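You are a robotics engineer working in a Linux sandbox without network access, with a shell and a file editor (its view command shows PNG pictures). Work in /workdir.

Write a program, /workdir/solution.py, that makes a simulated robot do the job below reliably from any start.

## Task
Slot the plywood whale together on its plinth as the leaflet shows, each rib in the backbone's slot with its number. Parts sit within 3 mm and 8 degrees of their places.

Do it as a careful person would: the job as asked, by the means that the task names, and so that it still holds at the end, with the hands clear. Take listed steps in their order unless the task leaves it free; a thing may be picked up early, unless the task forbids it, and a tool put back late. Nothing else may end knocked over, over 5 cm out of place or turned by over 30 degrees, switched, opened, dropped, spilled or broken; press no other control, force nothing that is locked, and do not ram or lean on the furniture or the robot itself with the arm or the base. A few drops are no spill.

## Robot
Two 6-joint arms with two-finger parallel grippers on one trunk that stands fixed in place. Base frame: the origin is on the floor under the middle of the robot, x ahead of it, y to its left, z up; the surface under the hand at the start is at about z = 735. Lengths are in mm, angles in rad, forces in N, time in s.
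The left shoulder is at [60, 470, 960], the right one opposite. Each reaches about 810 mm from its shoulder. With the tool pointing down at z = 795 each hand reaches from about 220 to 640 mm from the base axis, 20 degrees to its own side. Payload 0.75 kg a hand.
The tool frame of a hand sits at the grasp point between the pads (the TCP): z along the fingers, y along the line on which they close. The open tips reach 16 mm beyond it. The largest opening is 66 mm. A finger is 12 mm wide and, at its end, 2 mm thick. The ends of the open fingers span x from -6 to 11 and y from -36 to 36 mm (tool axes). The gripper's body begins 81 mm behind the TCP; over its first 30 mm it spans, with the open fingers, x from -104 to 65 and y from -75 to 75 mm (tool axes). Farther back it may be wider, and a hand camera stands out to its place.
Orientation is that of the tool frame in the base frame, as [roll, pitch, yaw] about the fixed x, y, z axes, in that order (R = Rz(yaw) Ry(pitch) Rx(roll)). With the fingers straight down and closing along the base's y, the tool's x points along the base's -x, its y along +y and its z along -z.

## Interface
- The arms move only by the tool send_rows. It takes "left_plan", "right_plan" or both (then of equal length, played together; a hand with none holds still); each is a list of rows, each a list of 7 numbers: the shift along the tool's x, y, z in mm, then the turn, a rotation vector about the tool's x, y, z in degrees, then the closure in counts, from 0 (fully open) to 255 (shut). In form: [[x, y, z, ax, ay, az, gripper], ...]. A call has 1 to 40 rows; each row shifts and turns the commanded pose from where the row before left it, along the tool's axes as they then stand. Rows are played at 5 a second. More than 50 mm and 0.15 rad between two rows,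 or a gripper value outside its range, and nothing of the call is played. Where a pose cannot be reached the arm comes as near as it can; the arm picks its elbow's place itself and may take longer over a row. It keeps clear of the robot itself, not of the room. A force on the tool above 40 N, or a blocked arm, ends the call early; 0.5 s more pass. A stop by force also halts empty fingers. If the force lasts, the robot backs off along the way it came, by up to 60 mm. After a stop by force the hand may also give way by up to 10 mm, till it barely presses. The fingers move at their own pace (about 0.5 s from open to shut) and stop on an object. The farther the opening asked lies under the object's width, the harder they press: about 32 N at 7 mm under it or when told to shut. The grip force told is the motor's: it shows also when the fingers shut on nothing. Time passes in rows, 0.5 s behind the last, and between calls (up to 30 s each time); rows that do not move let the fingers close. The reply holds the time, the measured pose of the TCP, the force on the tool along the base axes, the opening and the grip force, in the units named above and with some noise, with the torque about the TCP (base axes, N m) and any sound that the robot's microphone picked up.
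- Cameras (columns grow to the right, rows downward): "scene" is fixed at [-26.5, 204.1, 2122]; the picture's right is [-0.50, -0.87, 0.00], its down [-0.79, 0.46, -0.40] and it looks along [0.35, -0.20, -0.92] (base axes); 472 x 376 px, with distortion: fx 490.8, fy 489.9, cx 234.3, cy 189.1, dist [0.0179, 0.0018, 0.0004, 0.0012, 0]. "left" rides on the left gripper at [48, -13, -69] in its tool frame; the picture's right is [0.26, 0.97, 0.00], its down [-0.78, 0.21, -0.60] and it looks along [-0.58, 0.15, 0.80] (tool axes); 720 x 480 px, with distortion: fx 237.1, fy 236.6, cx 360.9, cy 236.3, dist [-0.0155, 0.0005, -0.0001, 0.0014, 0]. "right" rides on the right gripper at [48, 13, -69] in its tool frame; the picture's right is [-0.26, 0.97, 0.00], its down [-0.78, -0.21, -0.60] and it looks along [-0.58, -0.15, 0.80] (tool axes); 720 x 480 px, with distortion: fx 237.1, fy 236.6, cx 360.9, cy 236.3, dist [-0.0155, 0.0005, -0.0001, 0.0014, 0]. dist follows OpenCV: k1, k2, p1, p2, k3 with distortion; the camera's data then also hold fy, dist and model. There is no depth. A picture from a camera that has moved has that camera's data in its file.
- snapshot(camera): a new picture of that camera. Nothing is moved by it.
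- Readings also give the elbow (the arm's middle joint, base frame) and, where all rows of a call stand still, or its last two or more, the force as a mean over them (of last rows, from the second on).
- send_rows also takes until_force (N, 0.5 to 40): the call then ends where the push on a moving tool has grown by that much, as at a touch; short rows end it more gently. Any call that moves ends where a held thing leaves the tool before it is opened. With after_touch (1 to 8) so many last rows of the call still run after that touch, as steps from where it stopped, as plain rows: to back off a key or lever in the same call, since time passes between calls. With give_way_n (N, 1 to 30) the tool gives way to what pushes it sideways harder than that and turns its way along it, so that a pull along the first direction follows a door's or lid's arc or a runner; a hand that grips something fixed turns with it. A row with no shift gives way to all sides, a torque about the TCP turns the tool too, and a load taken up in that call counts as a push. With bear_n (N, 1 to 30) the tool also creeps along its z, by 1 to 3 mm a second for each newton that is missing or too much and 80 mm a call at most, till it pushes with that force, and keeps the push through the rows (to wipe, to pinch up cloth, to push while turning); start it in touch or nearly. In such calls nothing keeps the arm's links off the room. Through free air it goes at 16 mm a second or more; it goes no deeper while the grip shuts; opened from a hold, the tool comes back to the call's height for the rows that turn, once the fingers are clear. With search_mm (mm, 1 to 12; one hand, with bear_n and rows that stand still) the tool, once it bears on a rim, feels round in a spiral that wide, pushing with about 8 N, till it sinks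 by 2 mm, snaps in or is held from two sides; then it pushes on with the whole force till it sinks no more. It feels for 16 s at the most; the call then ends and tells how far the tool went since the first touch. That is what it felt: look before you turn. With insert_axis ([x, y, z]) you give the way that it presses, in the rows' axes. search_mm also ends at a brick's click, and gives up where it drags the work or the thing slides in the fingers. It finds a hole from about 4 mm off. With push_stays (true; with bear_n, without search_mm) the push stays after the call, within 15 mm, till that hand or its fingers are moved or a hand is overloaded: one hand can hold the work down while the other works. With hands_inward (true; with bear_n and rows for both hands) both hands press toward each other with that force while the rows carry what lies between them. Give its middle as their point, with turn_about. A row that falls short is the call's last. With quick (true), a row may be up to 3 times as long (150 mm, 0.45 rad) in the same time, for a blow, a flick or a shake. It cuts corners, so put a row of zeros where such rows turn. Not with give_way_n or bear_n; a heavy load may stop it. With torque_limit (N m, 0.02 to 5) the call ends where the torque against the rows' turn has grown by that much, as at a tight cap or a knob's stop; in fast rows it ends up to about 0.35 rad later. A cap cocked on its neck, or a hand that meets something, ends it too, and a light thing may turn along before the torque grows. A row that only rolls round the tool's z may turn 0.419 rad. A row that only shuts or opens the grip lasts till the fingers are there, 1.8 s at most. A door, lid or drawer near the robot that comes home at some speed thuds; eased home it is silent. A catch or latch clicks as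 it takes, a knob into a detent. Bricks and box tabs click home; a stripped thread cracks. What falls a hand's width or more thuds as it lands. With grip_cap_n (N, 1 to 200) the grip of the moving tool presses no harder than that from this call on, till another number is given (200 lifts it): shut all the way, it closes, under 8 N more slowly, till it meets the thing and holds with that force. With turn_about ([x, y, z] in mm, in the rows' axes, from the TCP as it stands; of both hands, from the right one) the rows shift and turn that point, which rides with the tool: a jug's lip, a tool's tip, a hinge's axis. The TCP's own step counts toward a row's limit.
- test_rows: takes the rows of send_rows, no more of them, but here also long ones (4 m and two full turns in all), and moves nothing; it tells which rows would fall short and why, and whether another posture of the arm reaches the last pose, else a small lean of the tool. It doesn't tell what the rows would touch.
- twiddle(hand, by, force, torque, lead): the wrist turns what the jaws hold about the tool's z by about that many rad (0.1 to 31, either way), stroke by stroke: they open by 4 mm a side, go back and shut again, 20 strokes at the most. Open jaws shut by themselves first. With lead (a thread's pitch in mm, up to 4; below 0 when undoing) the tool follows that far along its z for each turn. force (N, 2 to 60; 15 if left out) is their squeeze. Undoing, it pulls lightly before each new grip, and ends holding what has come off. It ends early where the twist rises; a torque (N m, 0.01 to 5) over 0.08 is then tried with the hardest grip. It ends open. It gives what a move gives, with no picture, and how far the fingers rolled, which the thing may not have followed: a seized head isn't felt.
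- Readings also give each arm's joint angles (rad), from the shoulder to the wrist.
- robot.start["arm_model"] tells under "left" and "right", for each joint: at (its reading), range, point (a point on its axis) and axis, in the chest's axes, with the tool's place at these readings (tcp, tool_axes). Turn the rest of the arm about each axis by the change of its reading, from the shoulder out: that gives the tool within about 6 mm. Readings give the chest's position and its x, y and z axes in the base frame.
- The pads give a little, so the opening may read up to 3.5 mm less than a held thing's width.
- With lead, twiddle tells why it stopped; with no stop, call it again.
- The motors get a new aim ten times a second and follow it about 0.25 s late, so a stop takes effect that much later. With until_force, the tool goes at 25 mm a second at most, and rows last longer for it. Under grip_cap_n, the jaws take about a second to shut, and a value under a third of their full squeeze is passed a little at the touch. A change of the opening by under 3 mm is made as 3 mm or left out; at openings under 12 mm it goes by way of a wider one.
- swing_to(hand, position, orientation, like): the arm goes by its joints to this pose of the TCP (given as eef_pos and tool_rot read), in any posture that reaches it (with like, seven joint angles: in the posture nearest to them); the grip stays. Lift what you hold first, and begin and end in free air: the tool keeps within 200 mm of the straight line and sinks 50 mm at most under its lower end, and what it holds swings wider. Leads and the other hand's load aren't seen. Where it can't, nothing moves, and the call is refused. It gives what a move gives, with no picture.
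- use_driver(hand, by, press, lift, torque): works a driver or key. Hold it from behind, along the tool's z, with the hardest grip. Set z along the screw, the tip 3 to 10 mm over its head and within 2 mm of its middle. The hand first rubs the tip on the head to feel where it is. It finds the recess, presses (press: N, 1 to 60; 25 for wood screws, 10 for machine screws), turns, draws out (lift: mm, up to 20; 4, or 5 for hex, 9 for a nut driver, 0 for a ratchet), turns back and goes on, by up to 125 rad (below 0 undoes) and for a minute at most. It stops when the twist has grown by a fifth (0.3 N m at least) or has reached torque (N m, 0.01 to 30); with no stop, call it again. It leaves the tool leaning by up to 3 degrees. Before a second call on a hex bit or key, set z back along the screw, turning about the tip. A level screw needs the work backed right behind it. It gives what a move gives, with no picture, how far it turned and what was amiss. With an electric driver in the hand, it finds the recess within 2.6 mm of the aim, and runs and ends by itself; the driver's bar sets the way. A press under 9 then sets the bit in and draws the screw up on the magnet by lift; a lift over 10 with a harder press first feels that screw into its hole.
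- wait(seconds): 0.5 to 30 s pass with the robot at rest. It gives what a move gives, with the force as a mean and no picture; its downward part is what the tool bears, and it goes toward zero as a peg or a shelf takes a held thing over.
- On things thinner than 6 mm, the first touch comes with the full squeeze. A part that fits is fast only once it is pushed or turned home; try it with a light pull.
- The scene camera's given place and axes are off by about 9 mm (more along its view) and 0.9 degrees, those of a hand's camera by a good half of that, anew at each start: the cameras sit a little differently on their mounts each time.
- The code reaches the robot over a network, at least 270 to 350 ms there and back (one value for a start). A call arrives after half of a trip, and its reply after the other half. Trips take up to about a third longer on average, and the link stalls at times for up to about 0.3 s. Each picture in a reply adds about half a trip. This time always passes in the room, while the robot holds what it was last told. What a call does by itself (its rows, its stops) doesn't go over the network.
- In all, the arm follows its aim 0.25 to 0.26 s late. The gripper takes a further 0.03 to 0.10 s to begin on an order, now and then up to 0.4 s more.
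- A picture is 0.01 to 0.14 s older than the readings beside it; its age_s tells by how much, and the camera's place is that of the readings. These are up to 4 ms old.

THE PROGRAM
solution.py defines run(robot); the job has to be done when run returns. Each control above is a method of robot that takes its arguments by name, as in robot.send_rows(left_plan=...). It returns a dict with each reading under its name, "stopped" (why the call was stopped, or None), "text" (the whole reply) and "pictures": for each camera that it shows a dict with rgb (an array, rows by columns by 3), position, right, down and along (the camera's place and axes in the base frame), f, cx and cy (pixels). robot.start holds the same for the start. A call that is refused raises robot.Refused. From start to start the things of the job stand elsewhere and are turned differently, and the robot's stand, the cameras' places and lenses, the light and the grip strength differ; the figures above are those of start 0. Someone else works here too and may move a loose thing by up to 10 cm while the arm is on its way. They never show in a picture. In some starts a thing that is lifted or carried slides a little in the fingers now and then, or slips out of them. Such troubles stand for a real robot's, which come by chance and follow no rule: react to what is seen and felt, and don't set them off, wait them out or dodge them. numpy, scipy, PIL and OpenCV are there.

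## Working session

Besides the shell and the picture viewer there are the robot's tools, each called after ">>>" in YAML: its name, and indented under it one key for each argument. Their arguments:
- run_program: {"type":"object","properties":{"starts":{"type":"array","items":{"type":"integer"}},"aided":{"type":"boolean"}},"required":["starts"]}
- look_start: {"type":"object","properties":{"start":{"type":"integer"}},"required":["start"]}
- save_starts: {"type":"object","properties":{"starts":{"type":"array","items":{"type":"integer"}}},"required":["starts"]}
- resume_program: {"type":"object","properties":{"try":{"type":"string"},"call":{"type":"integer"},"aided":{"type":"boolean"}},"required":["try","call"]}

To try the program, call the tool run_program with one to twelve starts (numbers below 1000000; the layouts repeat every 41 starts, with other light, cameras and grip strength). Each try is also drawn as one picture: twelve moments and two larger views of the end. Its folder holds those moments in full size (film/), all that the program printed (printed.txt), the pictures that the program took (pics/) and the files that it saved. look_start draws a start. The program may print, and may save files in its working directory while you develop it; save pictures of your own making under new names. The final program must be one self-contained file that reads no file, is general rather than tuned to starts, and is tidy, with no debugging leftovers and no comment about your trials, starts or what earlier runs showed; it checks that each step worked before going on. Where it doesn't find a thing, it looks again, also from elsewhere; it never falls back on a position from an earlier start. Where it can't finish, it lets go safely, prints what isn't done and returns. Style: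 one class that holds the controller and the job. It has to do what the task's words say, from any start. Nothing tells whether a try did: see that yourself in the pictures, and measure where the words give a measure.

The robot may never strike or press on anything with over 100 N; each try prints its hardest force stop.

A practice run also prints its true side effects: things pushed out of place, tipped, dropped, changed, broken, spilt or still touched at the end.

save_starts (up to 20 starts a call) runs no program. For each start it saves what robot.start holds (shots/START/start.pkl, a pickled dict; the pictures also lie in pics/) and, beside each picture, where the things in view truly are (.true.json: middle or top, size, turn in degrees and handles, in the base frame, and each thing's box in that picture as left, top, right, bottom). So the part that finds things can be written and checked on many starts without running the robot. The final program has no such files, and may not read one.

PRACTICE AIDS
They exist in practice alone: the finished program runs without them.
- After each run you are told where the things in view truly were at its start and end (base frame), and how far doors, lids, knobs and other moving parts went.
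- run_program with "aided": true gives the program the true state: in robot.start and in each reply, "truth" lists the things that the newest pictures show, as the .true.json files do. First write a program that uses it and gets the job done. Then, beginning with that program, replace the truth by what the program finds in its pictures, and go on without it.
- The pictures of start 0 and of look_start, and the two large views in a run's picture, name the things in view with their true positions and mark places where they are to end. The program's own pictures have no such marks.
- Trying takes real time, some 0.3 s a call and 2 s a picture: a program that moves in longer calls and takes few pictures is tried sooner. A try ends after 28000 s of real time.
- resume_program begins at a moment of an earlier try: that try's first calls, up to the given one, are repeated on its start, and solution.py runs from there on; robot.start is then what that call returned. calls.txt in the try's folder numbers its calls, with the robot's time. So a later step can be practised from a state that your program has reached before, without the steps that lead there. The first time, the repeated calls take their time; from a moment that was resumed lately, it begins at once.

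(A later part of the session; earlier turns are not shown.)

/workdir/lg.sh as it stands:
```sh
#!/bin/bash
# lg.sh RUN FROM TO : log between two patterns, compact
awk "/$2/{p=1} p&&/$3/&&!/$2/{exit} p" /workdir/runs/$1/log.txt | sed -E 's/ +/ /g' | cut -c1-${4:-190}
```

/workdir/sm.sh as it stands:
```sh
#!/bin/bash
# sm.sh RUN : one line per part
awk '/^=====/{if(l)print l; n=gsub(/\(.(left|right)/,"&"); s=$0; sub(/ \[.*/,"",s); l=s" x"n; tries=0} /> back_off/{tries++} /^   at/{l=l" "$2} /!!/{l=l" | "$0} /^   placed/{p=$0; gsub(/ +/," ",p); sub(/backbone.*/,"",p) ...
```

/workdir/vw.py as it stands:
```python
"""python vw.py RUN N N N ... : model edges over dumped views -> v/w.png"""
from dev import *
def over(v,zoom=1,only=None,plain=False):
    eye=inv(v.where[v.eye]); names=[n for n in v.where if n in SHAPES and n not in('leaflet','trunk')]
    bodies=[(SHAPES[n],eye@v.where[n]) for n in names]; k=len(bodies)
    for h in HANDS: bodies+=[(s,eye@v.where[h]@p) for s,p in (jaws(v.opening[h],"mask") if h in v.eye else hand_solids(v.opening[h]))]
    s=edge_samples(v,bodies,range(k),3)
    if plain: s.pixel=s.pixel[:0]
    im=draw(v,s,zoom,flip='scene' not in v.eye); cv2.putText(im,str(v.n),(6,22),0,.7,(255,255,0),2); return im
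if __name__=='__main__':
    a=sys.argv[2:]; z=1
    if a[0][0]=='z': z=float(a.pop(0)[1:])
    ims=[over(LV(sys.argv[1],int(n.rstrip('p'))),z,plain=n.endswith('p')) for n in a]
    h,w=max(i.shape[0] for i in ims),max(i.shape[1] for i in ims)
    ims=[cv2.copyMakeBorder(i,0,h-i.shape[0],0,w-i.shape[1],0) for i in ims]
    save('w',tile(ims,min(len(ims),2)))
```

>>> run_program:
  starts: [8,7,12,3,17,0]
  aided: true

```text
start 8: the program ran to its end; ended at 2746 s after 1564 calls; force stops 0; side effects: none; picture: runs/029_start8/film.png
truly, at the start (base frame, mm): slotted plinth middle [378.0, 19.0, 745.0], turned -84.0 degrees; plywood leg middle [543.0, 434.0, 782.0], turned -89.0 degrees; plywood leg middle [553.0, -313.0, 782.0], turned -84.0 degrees; blue wave middle [273.0, 429.0, 757.0], turned -89.0 degrees; teal wave middle [338.0, -335.0, 757.0], turned -84.0 degrees; black name plate middle [284.0, -340.0, 756.0], turned -84.0 degrees; beige rib middle [328.0, 384.0, 772.0], turned -89.0 degrees; blue rib middle [382.0, 385.0, 776.0], turned -89.0 degrees; white flipper rib middle [435.0, 432.0, 779.0], turned -89.0 degrees; beige rib middle [490.0, 387.0, 780.0], turned -89.0 degrees; blue rib middle [488.0, 479.0, 779.0], turned -89.0 degrees; white rib middle [380.0, 477.0, 778.0], turned -89.0 degrees; beige rib middle [504.0, -364.0, 775.0], turned -84.0 degrees; blue rib middle [494.0, -273.0, 772.0], turned -84.0 degrees; white rib middle [440.0, -278.0, 769.0], turned -84.0 degrees; beige rib middle [396.0, -375.0, 766.0], turned -84.0 degrees
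truly, at the end (base frame, mm): slotted plinth middle [379.0, 19.0, 745.0], turned -85.0 degrees; plywood leg middle [371.0, 106.0, 786.0], turned 5.0 degrees; plywood leg middle [382.0, -13.0, 786.0], turned -175.0 degrees; blue wave middle [419.0, 101.0, 761.0], turned 95.0 degrees; teal wave middle [434.0, -54.0, 761.0], turned 95.0 degrees; black name plate middle [335.0, -46.0, 760.0], turned -85.0 degrees; beige rib middle [366.0, 166.0, 826.0], turned -175.0 degrees; blue rib middle [368.0, 142.0, 827.0], turned 6.0 degrees; white flipper rib middle [370.0, 118.0, 827.0], turned 5.0 degrees; beige rib middle [372.0, 95.0, 827.0], turned -175.0 degrees; blue rib middle [375.0, 71.0, 827.0], turned -175.0 degrees; white rib middle [377.0, 47.0, 827.0], turned 4.0 degrees; beige rib middle [379.0, 23.0, 827.0], turned -175.0 degrees; blue rib middle [381.0, -1.0, 826.0], turned -174.0 degrees; white rib middle [383.0, -25.0, 826.0], turned -174.0 degrees; beige rib middle [385.0, -49.0, 827.0], turned -175.0 degrees
The whale is built.

start 7: the program ran to its end; ended at 588 s after 197 calls; force stops 0; side effects: none; picture: runs/029_start7/film.png
truly, at the start (base frame, mm): slotted plinth middle [520.0, 147.0, 745.0], turned -88.0 degrees; plywood leg middle [742.0, 491.0, 782.0], turned -86.0 degrees; plywood leg middle [713.0, -288.0, 782.0], turned -97.0 degrees; blue wave middle [473.0, 471.0, 757.0], turned -86.0 degrees; teal wave middle [499.0, -263.0, 757.0], turned -97.0 degrees; black name plate middle [445.0, -256.0, 756.0], turned -97.0 degrees; beige rib middle [530.0, 429.0, 772.0], turned -86.0 degrees; blue rib middle [584.0, 433.0, 776.0], turned -86.0 degrees; white flipper rib middle [635.0, 483.0, 779.0], turned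 -86.0 degrees; beige rib middle [692.0, 441.0, 780.0], turned -86.0 degrees; blue rib middle [685.0, 532.0, 779.0], turned -86.0 degrees; white rib middle [578.0, 525.0, 778.0], turned -86.0 degrees; beige rib middle [654.0, -327.0, 775.0], turned -97.0 degrees; blue rib middle [665.0, -236.0, 772.0], turned -97.0 degrees; white rib middle [611.0, -229.0, 769.0], turned -97.0 degrees; beige rib middle [547.0, -315.0, 766.0], turned -97.0 degrees
truly, at the end (base frame, mm): slotted plinth middle [520.0, 147.0, 745.0], turned -88.0 degrees; plywood leg middle [742.0, 491.0, 782.0], turned -86.0 degrees; plywood leg middle [713.0, -288.0, 782.0], turned -97.0 degrees; blue wave middle [473.0, 471.0, 757.0], turned -86.0 degrees; teal wave middle [499.0, -263.0, 757.0], turned -97.0 degrees; black name plate middle [445.0, -256.0, 756.0], turned -97.0 degrees; beige rib middle [530.0, 429.0, 772.0], turned -86.0 degrees; blue rib middle [584.0, 433.0, 776.0], turned -86.0 degrees; white flipper rib middle [635.0, 483.0, 779.0], turned -86.0 degrees; beige rib middle [692.0, 441.0, 780.0], turned -86.0 degrees; blue rib middle [685.0, 532.0, 779.0], turned -86.0 degrees; white rib middle [578.0, 525.0, 778.0], turned -86.0 degrees; beige rib middle [654.0, -327.0, 775.0], turned -97.0 degrees; blue rib middle [665.0, -236.0, 772.0], turned -97.0 degrees; white rib middle [611.0, -229.0, 769.0], turned -97.0 degrees; beige rib middle [547.0, -315.0, 766.0], turned -97.0 degrees
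Trying again: the right arm stopped short: out of reach
Trying again: the right arm stopped short: out of reach
Trying again: the right arm stopped short: out of reach
Trying again: the right arm stopped short: out of reach
Trying again: the right arm stopped short: out of reach
Trying again: the right arm stopped short: out of reach
Trying again: the right arm stopped short: out of reach
Not in place: name plate, teal wave, blue wave, front leg, hind leg, backbone, rib 1, rib 2, rib 3, rib 4, rib 5, rib 6, rib 7, rib 8, rib 9, rib 10, rib 11, rib 12, fluke, spout.

start 12: the program ran to its end; ended at 764 s after 330 calls; force stops 0; side effects: none; picture: runs/029_start12/film.png
truly, at the start (base frame, mm): slotted plinth middle [517.0, 62.0, 745.0], turned -94.0 degrees; plywood leg middle [760.0, 480.0, 782.0], turned -91.0 degrees; plywood leg middle [712.0, -285.0, 782.0], turned -84.0 degrees; blue wave middle [490.0, 483.0, 757.0], turned -91.0 degrees; teal wave middle [497.0, -308.0, 757.0], turned -84.0 degrees; black name plate middle [443.0, -313.0, 756.0], turned -84.0 degrees; beige rib middle [543.0, 436.0, 772.0], turned -91.0 degrees; blue rib middle [597.0, 436.0, 776.0], turned -91.0 degrees; white flipper rib middle [652.0, 481.0, 779.0], turned -91.0 degrees; beige rib middle [705.0, 434.0, 780.0], turned -91.0 degrees; blue rib middle [706.0, 526.0, 779.0], turned -91.0 degrees; white rib middle [598.0, 528.0, 778.0], turned -91.0 degrees; beige rib middle [663.0, -336.0, 775.0], turned -84.0 degrees; blue rib middle [653.0, -245.0, 772.0], turned -84.0 degrees; white rib middle [599.0, -250.0, 769.0], turned -84.0 degrees; beige rib middle [556.0, -348.0, 766.0], turned -84.0 degrees
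truly, at the end (base frame, mm): slotted plinth middle [517.0, 62.0, 745.0], turned -94.0 degrees; plywood leg middle [760.0, 480.0, 782.0], turned -91.0 degrees; plywood leg middle [712.0, -285.0, 782.0], turned -84.0 degrees; blue wave middle [490.0, 483.0, 757.0], turned -91.0 degrees; teal wave middle [497.0, -308.0, 757.0], turned -84.0 degrees; black name plate middle [361.0, -193.0, 738.0], turned 17.0 degrees; beige rib middle [543.0, 436.0, 772.0], turned -91.0 degrees; blue rib middle [597.0, 436.0, 776.0], turned -91.0 degrees; white flipper rib middle [652.0, 481.0, 779.0], turned -91.0 degrees; beige rib middle [705.0, 434.0, 780.0], turned -91.0 degrees; blue rib middle [706.0, 526.0, 779.0], turned -91.0 degrees; white rib middle [598.0, 528.0, 778.0], turned -91.0 degrees; beige rib middle [663.0, -336.0, 775.0], turned -84.0 degrees; blue rib middle [653.0, -245.0, 772.0], turned -84.0 degrees; white rib middle [600.0, -250.0, 769.0], turned -84.0 degrees; beige rib middle [556.0, -348.0, 766.0], turned -84.0 degrees
Trying again: the name plate does not go into its seat
Trying again: the fingers have missed the name plate
Trying again: the name plate is not where it was
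Trying again: the name plate is not to be found
Trying again: the right arm stopped short: stopped in row 14 (right hand): the held thing left the tool; the commanded pose is now the measured one
Trying again: the name plate is not to be found
Not in place: name plate, teal wave, blue wave, front leg, hind leg, backbone, rib 1, rib 2, rib 3, rib 4, rib 5, rib 6, rib 7, rib 8, rib 9, rib 10, rib 11, rib 12, fluke, spout.

start 3: the program ran to its end; ended at 1833 s after 1178 calls; force stops 0; side effects: none; picture: runs/029_start3/film.png
truly, at the start (base frame, mm): slotted plinth middle [485.0, -2.0, 745.0], turned -99.0 degrees; plywood leg middle [662.0, 321.0, 782.0], turned -90.0 degrees; plywood leg middle [697.0, -462.0, 782.0], turned -117.0 degrees; blue wave middle [392.0, 319.0, 757.0], turned -90.0 degrees; teal wave middle [505.0, -364.0, 757.0], turned -117.0 degrees; black name plate middle [457.0, -339.0, 756.0], turned -117.0 degrees; beige rib middle [447.0, 274.0, 772.0], turned -90.0 degrees; blue rib middle [501.0, 274.0, 776.0], turned -90.0 degrees; white flipper rib middle [554.0, 321.0, 779.0], turned -90.0 degrees; beige rib middle [609.0, 275.0, 780.0], turned -90.0 degrees; blue rib middle [608.0, 367.0, 779.0], turned -90.0 degrees; white rib middle [500.0, 366.0, 778.0], turned -90.0 degrees; beige rib middle [628.0, -479.0, 775.0], turned -117.0 degrees; blue rib middle [670.0, -397.0, 772.0], turned -117.0 degrees; white rib middle [622.0, -372.0, 769.0], turned -117.0 degrees; beige rib middle [532.0, -429.0, 766.0], turned -117.0 degrees
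truly, at the end (base frame, mm): slotted plinth middle [457.0, -7.0, 745.0], turned -102.0 degrees; plywood leg middle [476.0, 79.0, 786.0], turned 168.0 degrees; plywood leg middle [451.0, -38.0, 786.0], turned -12.0 degrees; blue wave middle [520.0, 59.0, 761.0], turned 78.0 degrees; teal wave middle [487.0, -93.0, 761.0], turned -102.0 degrees; black name plate middle [396.0, -55.0, 760.0], turned -102.0 degrees; beige rib middle [447.0, 274.0, 772.0], turned -90.0 degrees; blue rib middle [501.0, 274.0, 776.0], turned -90.0 degrees; white flipper rib middle [554.0, 320.0, 779.0], turned -90.0 degrees; beige rib middle [609.0, 275.0, 780.0], turned -90.0 degrees; blue rib middle [608.0, 367.0, 779.0], turned -90.0 degrees; white rib middle [500.0, 366.0, 778.0], turned -90.0 degrees; beige rib middle [628.0, -479.0, 775.0], turned -117.0 degrees; blue rib middle [670.0, -397.0, 772.0], turned -117.0 degrees; white rib middle [622.0, -373.0, 769.0], turned -117.0 degrees; beige rib middle [532.0, -430.0, 766.0], turned -117.0 degrees
Trying again: the backbone does not go into its seat
Trying again: the backbone does not go into its seat
Trying again: the backbone does not go into its seat
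Trying again: the backbone does not go into its seat
Trying again: the backbone does not go into its seat
Trying again: the backbone does not go into its seat
Not in place: backbone, rib 1, rib 2, rib 3, rib 4, rib 5, rib 6, rib 7, rib 8, rib 9, rib 10, rib 11, rib 12, fluke, spout.

start 17: the program ran to its end; ended at 4799 s after 2618 calls; force stops 0; side effects: none; picture: runs/029_start17/film.png
truly, at the start (base frame, mm): slotted plinth middle [532.0, 113.0, 745.0], turned -94.0 degrees; plywood leg middle [681.0, 458.0, 782.0], turned -86.0 degrees; plywood leg middle [728.0, -259.0, 782.0], turned -79.0 degrees; blue wave middle [412.0, 440.0, 757.0], turned -86.0 degrees; teal wave middle [516.0, -301.0, 757.0], turned -79.0 degrees; black name plate middle [463.0, -311.0, 756.0], turned -79.0 degrees; beige rib middle [469.0, 398.0, 772.0], turned -86.0 degrees; blue rib middle [522.0, 401.0, 776.0], turned -86.0 degrees; white flipper rib middle [573.0, 451.0, 779.0], turned -86.0 degrees; beige rib middle [630.0, 408.0, 780.0], turned -86.0 degrees; blue rib middle [624.0, 500.0, 779.0], turned -86.0 degrees; white rib middle [516.0, 493.0, 778.0], turned -86.0 degrees; beige rib middle [684.0, -314.0, 775.0], turned -79.0 degrees; blue rib middle [666.0, -224.0, 772.0], turned -79.0 degrees; white rib middle [613.0, -235.0, 769.0], turned -79.0 degrees; beige rib middle [578.0, -335.0, 766.0], turned -79.0 degrees
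truly, at the end (base frame, mm): slotted plinth middle [504.0, 122.0, 745.0], turned -97.0 degrees; plywood leg middle [514.0, 209.0, 786.0], turned 173.0 degrees; plywood leg middle [501.0, 90.0, 786.0], turned -7.0 degrees; blue wave middle [560.0, 194.0, 761.0], turned 83.0 degrees; teal wave middle [542.0, 39.0, 761.0], turned -97.0 degrees; black name plate middle [447.0, 68.0, 760.0], turned -97.0 degrees; beige rib middle [521.0, 269.0, 826.0], turned -7.0 degrees; blue rib middle [518.0, 245.0, 827.0], turned -6.0 degrees; white flipper rib middle [515.0, 221.0, 827.0], turned -6.0 degrees; beige rib middle [513.0, 197.0, 827.0], turned -6.0 degrees; blue rib middle [510.0, 173.0, 827.0], turned -6.0 degrees; white rib middle [507.0, 149.0, 827.0], turned -6.0 degrees; beige rib middle [505.0, 125.0, 827.0], turned 174.0 degrees; blue rib middle [502.0, 102.0, 826.0], turned -6.0 degrees; white rib middle [500.0, 78.0, 826.0], turned -6.0 degrees; beige rib middle [497.0, 54.0, 827.0], turned -6.0 degrees
Trying again: the name plate does not go into its seat
Trying again: the name plate does not go into its seat
Trying again: the name plate does not go into its seat
Trying again: the fingers do not get to the teal wave
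Trying again: the teal wave does not go into its seat
Trying again: the teal wave is not where it was
Trying again: the fingers do not get to the hind leg
Trying again: the fingers have missed the rib 8
Trying again: the fingers have missed the rib 10
Trying again: the fingers do not get to the rib 12
Trying again: the fingers do not get to the rib 12
Trying again: the fingers do not get to the rib 12
Trying again: the fingers do not get to the rib 12
Trying again: the fingers do not get to the rib 12
Trying again: the fingers do not get to the rib 12
Not in place: rib 12, fluke, spout.

start 0: the program ran to its end; ended at 2505 s after 1517 calls; force stops 0; side effects: none; picture: runs/029_start0/film.png
truly, at the start (base frame, mm): slotted plinth middle [418.0, -26.0, 745.0], turned -85.0 degrees; plywood leg middle [662.0, 349.0, 782.0], turned -100.0 degrees; plywood leg middle [617.0, -382.0, 782.0], turned -86.0 degrees; blue wave middle [396.0, 398.0, 757.0], turned -100.0 degrees; teal wave middle [402.0, -397.0, 757.0], turned -86.0 degrees; black name plate middle [348.0, -401.0, 756.0], turned -86.0 degrees; beige rib middle [441.0, 343.0, 772.0], turned -100.0 degrees; blue rib middle [494.0, 333.0, 776.0], turned -100.0 degrees; white flipper rib middle [556.0, 369.0, 779.0], turned -100.0 degrees; beige rib middle [600.0, 314.0, 780.0], turned -100.0 degrees; blue rib middle [617.0, 404.0, 779.0], turned -100.0 degrees; white rib middle [511.0, 424.0, 778.0], turned -100.0 degrees; beige rib middle [566.0, -432.0, 775.0], turned -86.0 degrees; blue rib middle [560.0, -340.0, 772.0], turned -86.0 degrees; white rib middle [506.0, -344.0, 769.0], turned -86.0 degrees; beige rib middle [459.0, -439.0, 766.0], turned -86.0 degrees
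truly, at the end (base frame, mm): slotted plinth middle [418.0, -26.0, 745.0], turned -85.0 degrees; plywood leg middle [410.0, 62.0, 786.0], turned -175.0 degrees; plywood leg middle [421.0, -58.0, 786.0], turned -175.0 degrees; blue wave middle [458.0, 56.0, 761.0], turned -85.0 degrees; teal wave middle [471.0, -100.0, 761.0], turned -85.0 degrees; black name plate middle [373.0, -90.0, 760.0], turned -85.0 degrees; beige rib middle [405.0, 122.0, 826.0], turned 4.0 degrees; blue rib middle [407.0, 98.0, 827.0], turned -175.0 degrees; white flipper rib middle [410.0, 74.0, 827.0], turned 5.0 degrees; beige rib middle [412.0, 50.0, 827.0], turned 5.0 degrees; blue rib middle [414.0, 26.0, 827.0], turned -175.0 degrees; white rib middle [416.0, 2.0, 827.0], turned -175.0 degrees; beige rib middle [418.0, -22.0, 827.0], turned -175.0 degrees; blue rib middle [420.0, -46.0, 826.0], turned -175.0 degrees; white rib middle [422.0, -70.0, 826.0], turned -175.0 degrees; beige rib middle [424.0, -94.0, 827.0], turned -175.0 degrees
The whale is built.
```

```bash
cd /workdir; grep -n -B4 -m1 '!!' runs/029_start7/log.txt | sed -E 's/ +/ /g' | cut -c1-330; grep -h -E '^(found|locate)' runs/029_start{7,3}/log.txt | head -24 | sed -E 's/ +/ /g'; grep -h final runs/029_start{0,8}/log.txt | sed -E 's/ +/ /g' | awk '{printf "%s; ", $0} END{print ""}' | sed 's/ final//g'
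```

```text
45- > travel left
46-l t 76.8 at [301.9 560.4 999.5] lag [ 10 6 -4 -12 -4 16] sag [ 6 -4 3 -11 -5 12] F [4.6, 0.8, 1.1] op 65.7 
47- > travel right 66
48-r t 83.7 at [315.5 121.7 872.9] lag [0 0 0 0 0 0] sag [ 11 7 10 -19 -6 14] F [-2.9, -9.5, 1.1] op 66.1 ['right hand out of reach, approached as far as the arm can: row 29 (row 29: joint 2 at its end (1 is at the shoulder); short by 17.0 mm and 0.0 rad)']
49:!! TROUBLE in travel Trouble the right arm stopped short: out of reach
found plinth 0.81 [529.51 145.78 735. 0. 0. -88.5 ]
found rest 0.89 [663.79 52.81 735. 0. 0. -85. ]
found block 0.9 [400.67 74.21 735. 0. 0. -86.98]
found left rack 0.76 [623.73 478.04 735. 0. 0. -86.98]
found right rack 0.79 [ 582.4 -269.16 735. -0. -0. -96.95]
locate plinth 0.84 [ 9. -21. 0. 0. 0. 0.]
locate left rack 0.85 [ -9.04 -10.46 0. 0. 0. 1.5 ]
found plinth 0.82 [526.16 155.62 735. 0. 0. -88.5 ]
found rest 0.89 [660.49 66.6 735. 0. 0. -85. ]
found block 0.91 [397.87 82.65 735. 0. 0. -87. ]
found left rack 0.77 [617.36 490.07 735. 0. 0. -87. ]
found right rack 0.8 [ 580.54 -257.96 735. -0. -0. -96.99]
locate plinth 0.8 [-0. 3.04 0. 0. 0. 1.5 ]
locate left rack 0.86 [-0. -5.96 0. 0. 0. 1.5 ]
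found plinth 0.81 [524.54 155.13 735. 0. 0. -88. ]
found rest 0.88 [659.72 67.62 735. 0. 0. -84.51]
found block 0.9 [400.31 80.78 735. 0. 0. -85. ]
found left rack 0.77 [612.93 490.04 735. 0. 0. -86.5 ]
found right rack 0.8 [ 586.03 -258.87 735. -0. -0. -96.5 ]
locate plinth 0.78 [ 0. 3. -0. 0. 0. 1.5]
locate left rack 0.87 [ 1.5 -1.46 0. 0. 0. 1.5 ]
found plinth 0.8 [524.54 155.12 735. 0. 0. -86.5 ]
found rest 0.86 [662.07 68.41 735. 0. 0. -85.01]
found block 0.9 [398.71 80.65 735. 0. 0. -84.99]
 name plate [ 0.2 0.14 -0.37 0.36 0.05 -0.06];  teal wave [ 0.04 -0.41 -0.34 -0.24 -0.01 -0.06];  blue wave [-0.28 -0.45 -0.37 -0.48 -0.07 -0.07];  front leg [ 0.44 0.18 -1.24 -0.05 -0.84 -0.09];  hind leg [ 0.27 0.13 -0.98 0.01 -0.92 0.14];  backbone [ 0.22 0.52 0.03 -0.11 -0.07 -0.01];  rib 1 [ 0.4 -0.15 -0.55 -0.08 0.21 -0.84];  rib 2 [-0.18 0.1 -0.48 0.13 -0.35 -0.1 ];  rib 3 [ 0.71 0.03 -0.51 0.05 0. -0.03];  rib 4 [ 0.35 -0.37 -0.46 -0.09 0.37 -0.21];  rib 5 [-0.53 0.34 -0.49 0.08 -0.3 -0.29];  rib 6 [-0.62 0.41 -0.33 0.04 -0.22 -0.49];  rib 7 [-0.25 0.32 -0.38 -0.03 -0.14 -0.16];  rib 8 [-0.29 0.2 -0.41 0.03 -0.14 0.21];  rib 9 [-0.37 0.01 -0.08 -0.02 -0.58 -0.55];  rib 10 [-0.47 0.36 -0.29 0.25 0.13 0.15];  rib 11 [-0.45 0.08 -0.41 0.1 -0.34 0.1 ];  rib 12 [-0.2 -0.02 -0.2 0.11 -0.58 -0.01];  fluke [-0.48 -0.06 0.16 0.07 0.15 0.05];  spout [-0.47 0.28 1.79 -0.01 -0.19 -0.06];  name plate [ 0.09 0.96 -0.5 1.23 -0.07 -0.08];  teal wave [ 0.38 -0.07 -0.23 0.39 -0.04 -0.04];  blue wave [ 0.31 0.01 -0.21 0.37 -0.03 0.01];  front leg [-0.83 0.1 -1.24 0. 1.12 0.08];  hind leg [ 0.71 0. -1.01 0.26 -0.9 0.16];  backbone [-0.19 -0.1 0.12 -0.18 -0.06 -0.14];  rib 1 [-0.43 -0.21 -0.54 -0.14 -0.03 -0.21];  rib 2 [ 0.18 -0.01 -0.43 -0.08 0.35 0.07];  rib 3 [ 0.39 0.21 -0.44 0.16 -0.06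 -0.17];  rib 4 [ 0.14 -0.04 -0.43 0. -0.49 -0.17];  rib 5 [-0.08 0.11 -0.42 0.1 -0.31 -0.4 ];  rib 6 [-0.08 0.11 -0.26 0. 0.4 -1.62];  rib 7 [ 0.02 -0.14 -0.31 0.01 -0.22 -0.18];  rib 8 [ 0.15 -0.29 -0.43 0.11 0.02 0.17];  rib 9 [ 0.52 -0.16 -0.32 0.01 -0.26 0.06];  rib 10 [ 0.49 -0.04 -0.33 0.08 -0.14 -0.15];  rib 11 [ 0.53 -0.05 -0.36 0.05 -0.18 -0.38];  rib 12 [ 0.36 -0.39 -0.26 0.16 -0.46 -0.33];  fluke [ 0.22 0.04 -0.12 -0.05 0.55 -0.07];  spout [-0.51 -0.12 1.82 0.1 -0.28 0.27]; 
```

```bash
cd /workdir && ./lg.sh 029_start12 '===== name plate' '!!' 210 | grep -v -E '^ > (advance|travel)' | head -70 | sed -E 's/ sag \[[^]]*\]//; s/\[..\]$//'
```

```text
===== name plate [('right', array([ 3.5 , 0. , 26.06, -173.87, -0. , 46.59]), 6.0)]
 > pick right name plate
r t 148.3 at [ 437.5 -322.7 854.1] lag [ -1 19 -12 -3 9 0] F [7.9, 1.3, -2.2] op 17.0 
 > grip right name plate
 reg 19 right camera nameplate:51/77 rightrack:128/128 tealwave:58/67 rib10:74/78 rib12:40/45 rib11:15/16 rib9:62/67 rib8:68/75 hindleg:9/10 moved [ 0.12 1.06 -0.61 -0.17 0.15 -0.08]
r t 150.5 at [ 438.4 -324.1 846.9] lag [ 1 -9 -4 -9 6 6] F [-0.5, -0.2, 3.5] op 17.0 
r t 152.1 at [ 439.1 -324.4 828.9] lag [ 1 -12 -1 -9 1 7] F [1.5, -0.2, 3.1] op 17.0 
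r t 153.5 at [ 437.8 -323.4 815.8] lag [ 0 -8 -5 -6 8 -2] F [0.5, -1.1, 2.1] op 17.0 
r t 154.9 at [ 437.6 -323.7 802.1] lag [-3 -7 -8 -8 6 4] F [1.9, 1.2, 3.0] op 17.0 
 reg 20 right camera nameplate:101/113 rightrack:81/88 tealwave:85/104 rib10:64/66 rib12:34/38 rib9:52/56 rib8:66/68 hindleg:1/2 moved [-0.12 0.25 0.3 -0.08 0.28 0.05]
r t 156.8 at [ 438.4 -324.4 796.8] lag [ -4 -8 -7 -11 9 5] F [1.2, 0.8, 3.1] op 17.0 
r t 158.2 at [ 437.9 -324.3 791.5] lag [-2 -6 -8 -9 12 2] F [0.3, 0.2, 2.8] op 17.0 
r t 159.6 at [ 438.2 -325.1 786.6] lag [ -2 -6 -10 -2 13 3] F [1.4, 0.2, 3.0] op 17.0 
 reg 21 right camera nameplate:98/121 rightrack:68/75 tealwave:87/118 rib10:61/63 rib12:23/25 rib9:43/46 rib8:61/62 moved [ 0.27 -0.54 -0.1 -0.15 0.06 -0.04]
r t 161.5 at [ 437.2 -324.4 783.2] lag [-3 -8 -7 -6 6 -2] F [1.9, -0.1, 3.1] op 17.0 
r t 162.9 at [ 437.2 -324. 779.6] lag [ -2 -5 -4 -12 4 5] F [1.8, -0.4, 1.9] op 17.0 
r t 164.3 at [ 437.4 -324. 779.2] lag [ -2 -9 3 -12 7 9] F [-2.7, 0.1, 2.4] op 17.0 
 reg 22 right camera nameplate:80/124 rightrack:62/66 tealwave:79/111 rib10:59/60 rib12:15/17 rib9:40/43 rib8:53/54 moved [-0.14 -0.32 0.08 -0.09 -0. -0.02]
r t 166.2 at [ 438.1 -323.8 776.7] lag [-2 -7 0 -7 10 5] F [-2.1, -0.9, 4.0] op 17.0 
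r t 167.6 at [ 437.8 -323.8 773.4] lag [ -1 -8 4 -13 5 10] F [-3.1, -0.6, 3.5] op 17.0 
 grip miss [-0.23 0.15 -0.1 0.53 -0.03 -0.06]
r t 169.2 at [ 437.9 -324. 773.3] lag [ -1 -7 3 -11 7 8] F [-4.9, -0.5, 3.8] op 5.0 
 > back_off right 20.5 50
r t 170.6 at [ 438. -323.9 773.6] lag [-2 7 -5 -4 8 -2] F [-1.4, -0.1, -1.6] op 5.0 
r t 172.0 at [ 438.1 -324.3 779.4] lag [ -2 17 -5 -12 -1 10] F [5.3, 0.3, -5.4] op 5.0 
r t 173.4 at [ 438.1 -324.3 783.4] lag [-2 19 1 -9 0 10] F [5.7, 0.7, -5.8] op 5.0 
r t 174.8 at [ 439.4 -323.6 790.8] lag [ -2 16 0 -14 1 7] F [2.9, 0.7, -5.2] op 5.0 
r t 176.2 at [ 438.9 -323.6 794.6] lag [ -3 15 6 -16 -3 7] F [1.6, -1.0, -6.1] op 5.0 
r t 178.2 at [ 438.3 -324.7 845.5] lag [-2 15 6 -8 1 4] F [1.3, 0.4, -5.5] op 5.0 
 reg 23 right camera rightrack:188/188 tealwave:63/70 rib10:108/113 rib12:37/43 rib11:19/20 rib9:59/69 rib7:4/4 rib8:70/75 hindleg:15/16 nameplate:88/104 moved [ 0.41 0.1 -0.32 -0.05 -0.02 -0.1 ]
 in hand [ 0.71 -0.08 -0.32 0.12 1.07 0.39]
 > set_in right name plate
r t 183.7 at [459.4 -6.9 860. ] lag [ 0 -4 4 2 9 0] F [-7.9, -7.3, 2.0] op 5.0 
 reg 24 right camera plinth:402/402 nameplate:84/112 moved [ 0.08 -0.8 0.17 -0.06 -0.1 0.02]
 in hand [ 0.82 -0.12 -0.32 0.2 1.42 0.48]
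r t 185.9 at [462.9 -5.1 846.5] lag [-2 -3 -7 6 4 0] F [-0.7, -0.8, 2.5] op 5.0 
r t 187.2 at [461. -6.6 832. ] lag [-1 -1 -3 5 10 -3] F [-7.1, -6.2, 1.4] op 5.0 
r t 188.8 at [461.3 -5.3 821.4] lag [ 0 -3 -14 5 12 -4] F [1.8, 1.8, 3.0] op 5.0 
r t 190.2 at [461.7 -5.8 807.5] lag [ 1 -2 -14 6 11 -3] F [1.3, 0.1, 2.5] op 5.0 
 reg 25 right camera plinth:345/345 nameplate:84/112 moved [-0.1 0.68 0.3 -0.01 0.01 -0.06]
 in hand [ 0.88 -0.14 -0.18 0.2 1.64 0.51]
r t 192.2 at [461.6 -6.6 802.4] lag [ 1 -3 -12 11 11 -8] F [0.7, 0.2, 1.9] op 5.0 
r t 193.5 at [461.5 -6.4 798.2] lag [ 1 -2 -17 20 15 -19] F [-0.1, -0.2, 1.8] op 5.0 
r t 194.9 at [461.6 -6. 794.3] lag [ 0 -3 -18 23 16 -23] F [0.7, 0.4, 1.9] op 5.0 
 reg 26 right camera plinth:308/317 nameplate:53/108 moved [-0.08 -0.22 -0.11 0.02 0.01 -0.04]
 reg 26 right camera plinth:308/317 nameplate:59/112 moved [-0.08 -0.22 -0.11 0.02 0.01 -0.04]
 reg 26 right camera plinth:273/274 nameplate:87/110 moved [-0.06 -0.18 -0.1 -0.01 0.02 -0.04]
 in hand [ 0.96 0.21 0.41 -3.94 1.1 2.67]
 at 16 [ 0.18 -1.66 0.48 -4.49 0.37 0.01] seat off [0. 0. 0.]
r t 197.0 at [460.1 -6.8 789.1] lag [ 4 25 -6 2 3 -2] F [9.2, 6.7, -4.7] op 5.0 
r t 198.4 at [461.4 -5.6 789.9] lag [ 0 -1 -3 15 4 -8] F [0.1, 0.3, 0.6] op 5.0 
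r t 199.8 at [461.3 -5.2 788.4] lag [ 1 -8 3 2 3 3] F [-7.9, -6.9, 4.1] op 5.0 
r t 201.2 at [461.6 -4.9 788.3] lag [ 1 -13 1 9 8 -7] F [-7.2, -7.4, 7.1] op 5.0 
 reg 27 right camera plinth:294/319 nameplate:48/73 moved [ 0.21 -0.15 -0.36 -0.03 -0.03 0.05]
 in hand [ 0.7 0.25 0.42 -3.9 1.42 2.59]
 at 5 [-1.5 1.16 5.72 0.56 0.14 -0.08] seat off [0. 0. 0.]
r t 203.1 at [462. -3.6 788.3] lag [ 0 -5 -17 7 5 -4] F [3.8, 5.1, 5.8] op 5.0 
r t 204.5 at [461.9 -3.6 788.1] lag [ -1 -11 -14 10 2 -10] F [-1.6, -1.1, 7.9] op 5.0 
r t 205.9 at [461.9 -3.6 788.1] lag [ 0 -10 -17 9 7 -9] F [-1.6, -1.8, 8.3] op 5.0 
 reg 28 right camera plinth:312/322 nameplate:49/72 moved [ 0.24 0.18 -0.13 0.01 -0.01 -0.08]
 in hand [ 0.64 0.28 0.24 -3.85 1.93 2.49]
 at 5 [-2.17 1.89 5.5 0.96 -0.14 -0.29] seat off [0. 0. 0.]
 > back_off right 9.500234780752066 20
r t 207.9 at [462.7 -2.6 789. ] lag [ 0 10 -6 7 3 -8] F [7.4, 6.2, -0.8] op 5.0 
r t 209.6 at [462.1 -4.1 790.1] lag [ 1 28 2 9 1 -6] F [2.1, 2.3, -6.0] op 5.0 
r t 210.9 at [461.1 -4. 795.6] lag [ 1 26 -8 7 2 -5] F [7.6, 8.9, -5.5] op 5.0 
r t 212.3 at [461.2 -4.2 796. ] lag [ 0 25 2 12 6 -7] F [4.1, 3.0, -5.1] op 5.0 
r t 213.7 at [462.8 -3.6 799.5] lag [ 0 22 3 11 -1 -4] F [-1.4, -0.4, -4.0] op 5.0 
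r t 215.1 at [461.5 -4. 815.4] lag [ 1 26 -7 2 -1 6] F [8.6, 7.3, -4.1] op 5.0 
 reg 29 right camera plinth:404/404 nameplate:43/107 moved [-0.29 0.16 0.26 0.05 0.01 0.06]
```

```bash
cd /workdir && export OMP_NUM_THREADS=1 && python vw.py 029_start12 25p 25 26p 26
```

```text
(no output)
```

View /workdir/v/w.png

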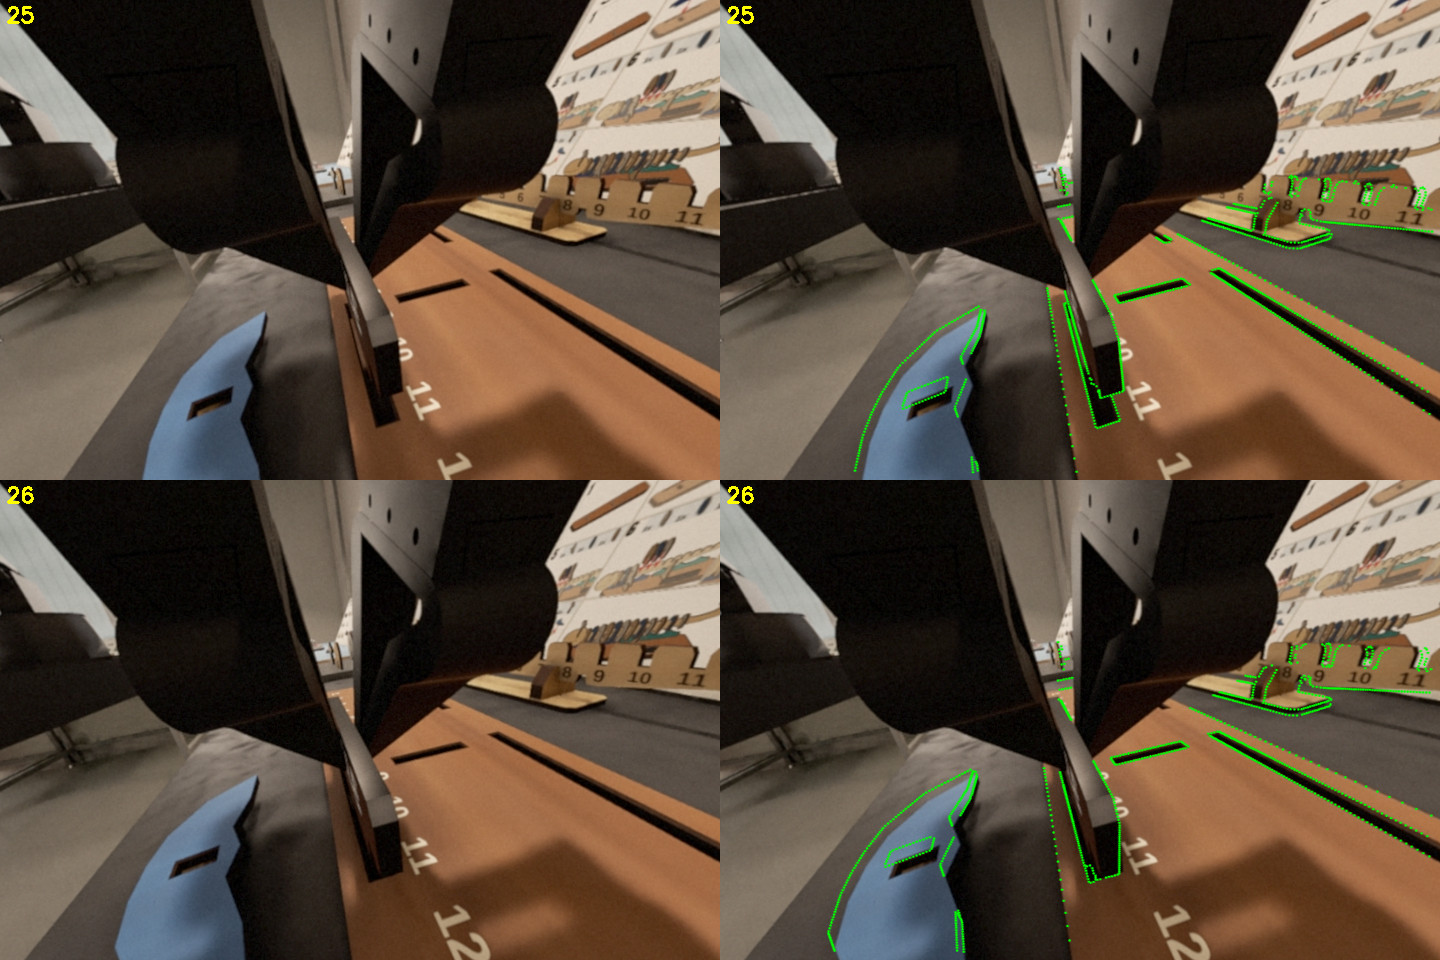

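```bash
cd /workdir && ./lg.sh 029_start3 '===== backbone' '!!' 200 | grep -E '^(=====| at | in hand| reg| > back)' | sed -E 's/ (front|hind)leg/ \1/g; s/ camera//' | head -40; ./sm.sh 029_start17 260 | sed -E 's/ +/ /g'
```

```text
===== backbone [('left', array([-124. , -5.87, 31.37, -100.84, 100.84, 41.77]), 41.7)]
 reg 80 left backbone:294/434 rest:119/206 moved [-0.35 -0.25 0.3 -0.18 0.07 -0.69]
 reg 80 left backbone:296/432 rest:117/205 moved [-0.34 -0.23 0.3 -0.15 0.04 -0.74]
 reg 80 left backbone:294/430 rest:118/206 moved [-0.33 -0.21 0.29 -0.14 0.03 -0.76]
 reg 81 left backbone:329/427 rest:75/174 moved [-0.09 0.16 -0.29 -0.19 -0.08 -0.02]
 reg 81 left backbone:329/427 rest:75/174 moved [-0.09 0.17 -0.29 -0.19 -0.08 -0.01]
 reg 81 left backbone:329/427 rest:75/174 moved [-0.09 0.17 -0.29 -0.18 -0.08 -0.01]
 reg 82 left backbone:305/403 rest:68/170 moved [ 0.06 -0.04 0.41 -0.11 -0.04 -0.06]
 reg 82 left backbone:305/404 rest:67/171 moved [ 0.06 -0.09 0.41 -0.08 -0.06 -0.13]
 reg 82 left backbone:306/404 rest:67/171 moved [ 0.06 -0.09 0.41 -0.08 -0.06 -0.14]
 reg 83 left backbone:288/391 rest:62/175 moved [-0.17 -0.36 -0.25 -0.08 -0.01 -0.02]
 reg 83 left backbone:290/392 rest:62/179 moved [-0.21 -0.43 -0.22 -0.11 -0.02 -0.01]
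 reg 83 left backbone:290/392 rest:62/179 moved [-0.21 -0.43 -0.22 -0.11 -0.02 -0.01]
 > back_off left 22 50
 reg 84 left rest:18/68 backbone:355/485 moved [ 0.09 -0.7 -0.14 -0.16 0.01 -0. ]
 reg 84 left rest:19/71 backbone:351/483 moved [-1.71 -1.2 -0.04 -0.03 0.03 -0.17]
 reg 84 left rest:93/100 backbone:355/485 moved [-23.51 -1.49 0.08 0.08 -0.1 -0.4 ]
 in hand [-0.57 0.08 0.32 0.53 0.03 -0.09]
 reg 85 left plinth:17/17 bluewave:36/37 front:16/20 backbone:339/453 moved [ 1.57 0.59 0.27 0.08 -0.17 0.06]
 in hand [-0.58 0.08 0.36 0.53 0.03 -0.09]
 reg 86 left plinth:40/40 bluewave:58/62 front:74/83 backbone:341/430 moved [ 0.32 0.35 0.14 0.01 -0.04 0.1 ]
 in hand [-0.56 0.09 0.37 0.53 0.08 -0.11]
 reg 87 left plinth:56/57 bluewave:63/77 front:85/115 tealwave:22/22 backbone:338/440 moved [-0.01 0.24 -0.21 0.07 0.02 0.06]
 in hand [-0.57 0.08 0.38 0.53 0.09 -0.11]
 at 26 [ 0.62 -0.06 0.22 -0.06 -0.12 -0.45] seat off [0. 0. 0.]
 reg 88 left plinth:72/75 bluewave:60/84 front:84/120 tealwave:27/37 backbone:348/453 moved [-0.21 0.18 -0.07 -0.02 0.01 -0.02]
 in hand [-0.6 0.08 0.4 0.54 0.12 -0.1 ]
 at 12 [-0.38 0.35 0.86 -0.58 -0.21 -0.42] seat off [0. 0. 0.]
 reg 89 left plinth:74/76 bluewave:60/85 front:80/122 tealwave:24/39 backbone:347/452 moved [ 0.14 -0.22 -0.14 0. 0.01 0.03]
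 in hand [-0.73 0.08 0.36 0.66 1.22 -0.15]
 at 1 [ 1.37 1.16 8.68 -1.34 -0.93 -0.37] seat off [0. 0. 0.]
 reg 90 left plinth:75/76 bluewave:64/91 front:82/118 tealwave:24/32 backbone:309/421 moved [-0.09 0.17 -0.04 0.03 0. 0.02]
 in hand [-0.79 0.1 0.3 0.72 1.85 -0.19]
 at 1 [ 1.73 1.07 7.88 -0.62 -0.52 0.21] seat off [0. 0. 0.]
 > back_off left 21.124087869758114 20
 reg 91 left plinth:36/36 bluewave:58/59 front:63/66 backbone:326/433 moved [ 0.33 -0.35 -0.07 -0.04 -0.06 -0.06]
 in hand [-0.78 0.11 0.28 0.73 1.84 -0.19]
 reg 92 left plinth:41/41 bluewave:61/63 front:86/96 backbone:312/413 moved [-0.1 0.18 0.09 0.02 0. -0. ]
 in hand [-0.76 0.1 0.26 0.71 1.89 -0.22]
 reg 93 left plinth:50/51 bluewave:61/70 front:88/111 tealwave:13/14 backbone:310/416 moved [ 0.03 -0.05 0.12 0.03 0. -0.01]
name plate x1 16 16 5 5 16 5 5 16 16 5 5 5 5 | !! TROUBLE in set_in Trouble the name plate does not go into its seat
name plate x3 16 16 5 5 16 5 5 16 5 5 16 5 5 | !! TROUBLE in set_in Trouble the name plate does not go into its seat
name plate x2 16 5 5 16 5 5 16 5 5 16 5 5 | !! TROUBLE in set_in Trouble the name plate does not go into its seat
name plate x2 16 5 5 16 5 5 16 5 5 1 1 placed [-0.02 0.02 -0.04 -0.32 -0.18 -0.09] 
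teal wave x1 | !! TROUBLE in grip Trouble the fingers do not get to the teal wave
teal wave x1 16 16 5 5 16 16 5 5 16 5 5 1 1 16 5 5 | !! TROUBLE in set_in Trouble the teal wave does not go into its seat
teal wave x2 | !! TROUBLE in grip Trouble the teal wave is not where it was
teal wave x2 16 5 1 1 placed [-0.09 -0.03 -0.09 0.08 -0.17 0.01] 
blue wave x1 16 5 1 placed [ 0.25 0.13 1.8 -0.73 -1.38 0.01] 
front leg x1 16 5 1 placed [-0.17 0.26 -0.39 -0.13 -0.07 0.03] 
hind leg x3 | !! TROUBLE in grip Trouble the fingers do not get to the hind leg
hind leg x3 16 5 1 placed [-0.04 -0.07 -0.44 -0.05 0.11 0.06] 
backbone x1 26 12 1 placed [ 0.39 -0.07 0.23 -0.55 -0.07 0.11] 
rib 1 x1 52 35 21 10 1 placed [ 0.02 -0.01 -0.3 -0.12 -0.49 -0.17] 
rib 2 x1 55 38 21 10 1 placed [ 0.08 0.02 -0.07 0.12 0.29 -0.13] 
rib 3 x1 58 41 21 10 1 placed [ 0.19 -0.13 0.1 -0.09 -0.68 0.02] 
rib 4 x1 59 42 21 10 1 placed [-0.05 -0.12 -0.25 0.01 0.04 -0.11] 
rib 5 x1 58 41 21 10 1 placed [ 0.06 -0.03 -0.28 0.19 0.1 -0.05] 
rib 6 x1 56 40 21 10 1 placed [-0.04 0.01 -0.58 -0.3 -0.09 0.09] 
rib 7 x4 54 38 21 10 1 placed [-0.03 0.12 -0.44 -0.01 -0.1 -0.21] 
rib 8 x4 | !! TROUBLE in grip Trouble the fingers have missed the rib 8
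rib 8 x2 52 35 21 10 1 placed [ 0.03 0.07 0.41 -0.07 0.21 0.04] 
rib 9 x2 NOSTEADY 49 32 21 10 1 placed [-0.09 0.01 -0.25 -0.25 -0.4 0.14] 
rib 10 x2 | !! TROUBLE in grip Trouble the fingers have missed the rib 10
rib 10 x2 NOSTEADY 43 29 18 7 1 placed [-0.09 -0.04 -0.51 0.22 -0.02 0.09] 
rib 11 x1 39 26 16 6 1 placed [ 0.17 0. -0.11 0.25 -0.2 -0.07] 
rib 12 x1 | !! TROUBLE in grip Trouble the fingers do not get to the rib 12
rib 12 x1 | !! TROUBLE in grip Trouble the fingers do not get to the rib 12
rib 12 x1 | !! TROUBLE in grip Trouble the fingers do not get to the rib 12
rib 12 x1 | !! TROUBLE in grip Trouble the fingers do not get to the rib 12
rib 12 x1 | !! TROUBLE in grip Trouble the fingers do not get to the rib 12
rib 12 x1 | !! TROUBLE in grip Trouble the fingers do not get to the rib 12
```

```bash
cd /workdir && for s in 3 17 0 8 12; do echo "-- $s"; grep -A1 -E '^locate (rest|block)' runs/029_start$s/log.txt | grep -v '^--' | head -4 | sed -E 's/ +/ /g' | cut -c1-170; done; ./lg.sh 029_start3 '===== backbone' '!!' 200 | head -8 | cut -c1-150; export OMP_NUM_THREADS=1; n=$(grep -A1 -E '^locate rest' runs/029_start3/log.txt | awk '/reg/{print $2; exit}'); python vw.py 029_start3 $n 80
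```

```text
-- 3
locate rest 0.44 [20.28 -7.27 0. 0. 0. 5. ]
 reg 17 left camera rest:60/120 backbone:168/286 moved [ 0.08 1.57 0.56 0.17 0.2 -3.59]
locate block 0.91 [1.5 6. 0. 0. 0. 0. ]
 reg 18 right camera fluke:50/51 moved [ 0.8 1.59 0.15 0.03 -0.02 0.06]
-- 17
locate rest 0.61 [44.76 5.42 0. 0. 0. 5. ]
 reg 17 left camera rest:38/88 backbone:137/262 moved [-0.98 1.32 -0.49 -0.12 0.18 -2.45]
locate rest 0.67 [-4.58 6.45 0. 0. 0. 1.5 ]
 reg 18 left camera rest:79/103 backbone:254/274 moved [-0.23 -2.24 0.01 -0.14 -0.12 -0.67]
-- 0
locate rest 0.84 [-4.51 4.99 0. 0. 0. 1.5 ]
 reg 17 right camera rest:106/110 backbone:273/286 moved [-0.37 -0.5 -0.03 -0.03 -0.1 0.34]
locate block 0.86 [-3. 4.5 0. 0. 0. 0. ]
 reg 18 right camera fluke:45/45 moved [-0.63 1.37 -0.1 -0. -0. 0.39]
-- 8
locate rest 0.86 [-12. -1.5 0. 0. 0. -0. ]
 reg 17 left camera rest:60/62 backbone:300/303 moved [ 0.6 -0.46 0.28 -0.01 -0.08 0.25]
locate block 0.85 [ 2.93 0.04 0. 0. 0. -1.5 ]
 reg 18 right camera fluke:51/52 moved [ 0.97 1.46 -0.14 -0.01 -0.01 -0.5 ]
-- 12
locate rest 0.62 [-1.5 -1.5 0. 0. 0. 0. ]
 reg 17 left camera rest:95/105 backbone:268/282 moved [-0.13 0.75 0.09 -0. -0.02 -0.09]
locate block 0.89 [-3.33 -2.69 0. 0. 0. -3.5 ]
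 reg 18 right camera fluke:43/47 moved [-0.45 0.14 -0.01 0. -0. 0.28]
===== backbone [('left', array([-124. , -5.87, 31.37, -100.84, 100.84, 41.77]), 41.7)]
 > pick left backbone
 > travel right
r t 701.0 at [ 302.3 -560.8 996.5] lag [ -7 13 0 9 -11 -9] sag [-3 2 9 13 -7 -7] F [6.0, -0.6, 1.2] op 41.6 
 > travel left 43.900000000000006
l t 707.9 at [558.2 71.9 849.5] lag [ -1 6 9 -14 7 4] sag [ 1 18 1 -14 4 4] F [-7.3, 6.8, 2.5] op 44.0 
 > grip left backbone
 reg 80 left camera backbone:294/434 rest:119/206 moved [-0.35 -0.25 0.3 -0.18 0.07 -0.69]
```

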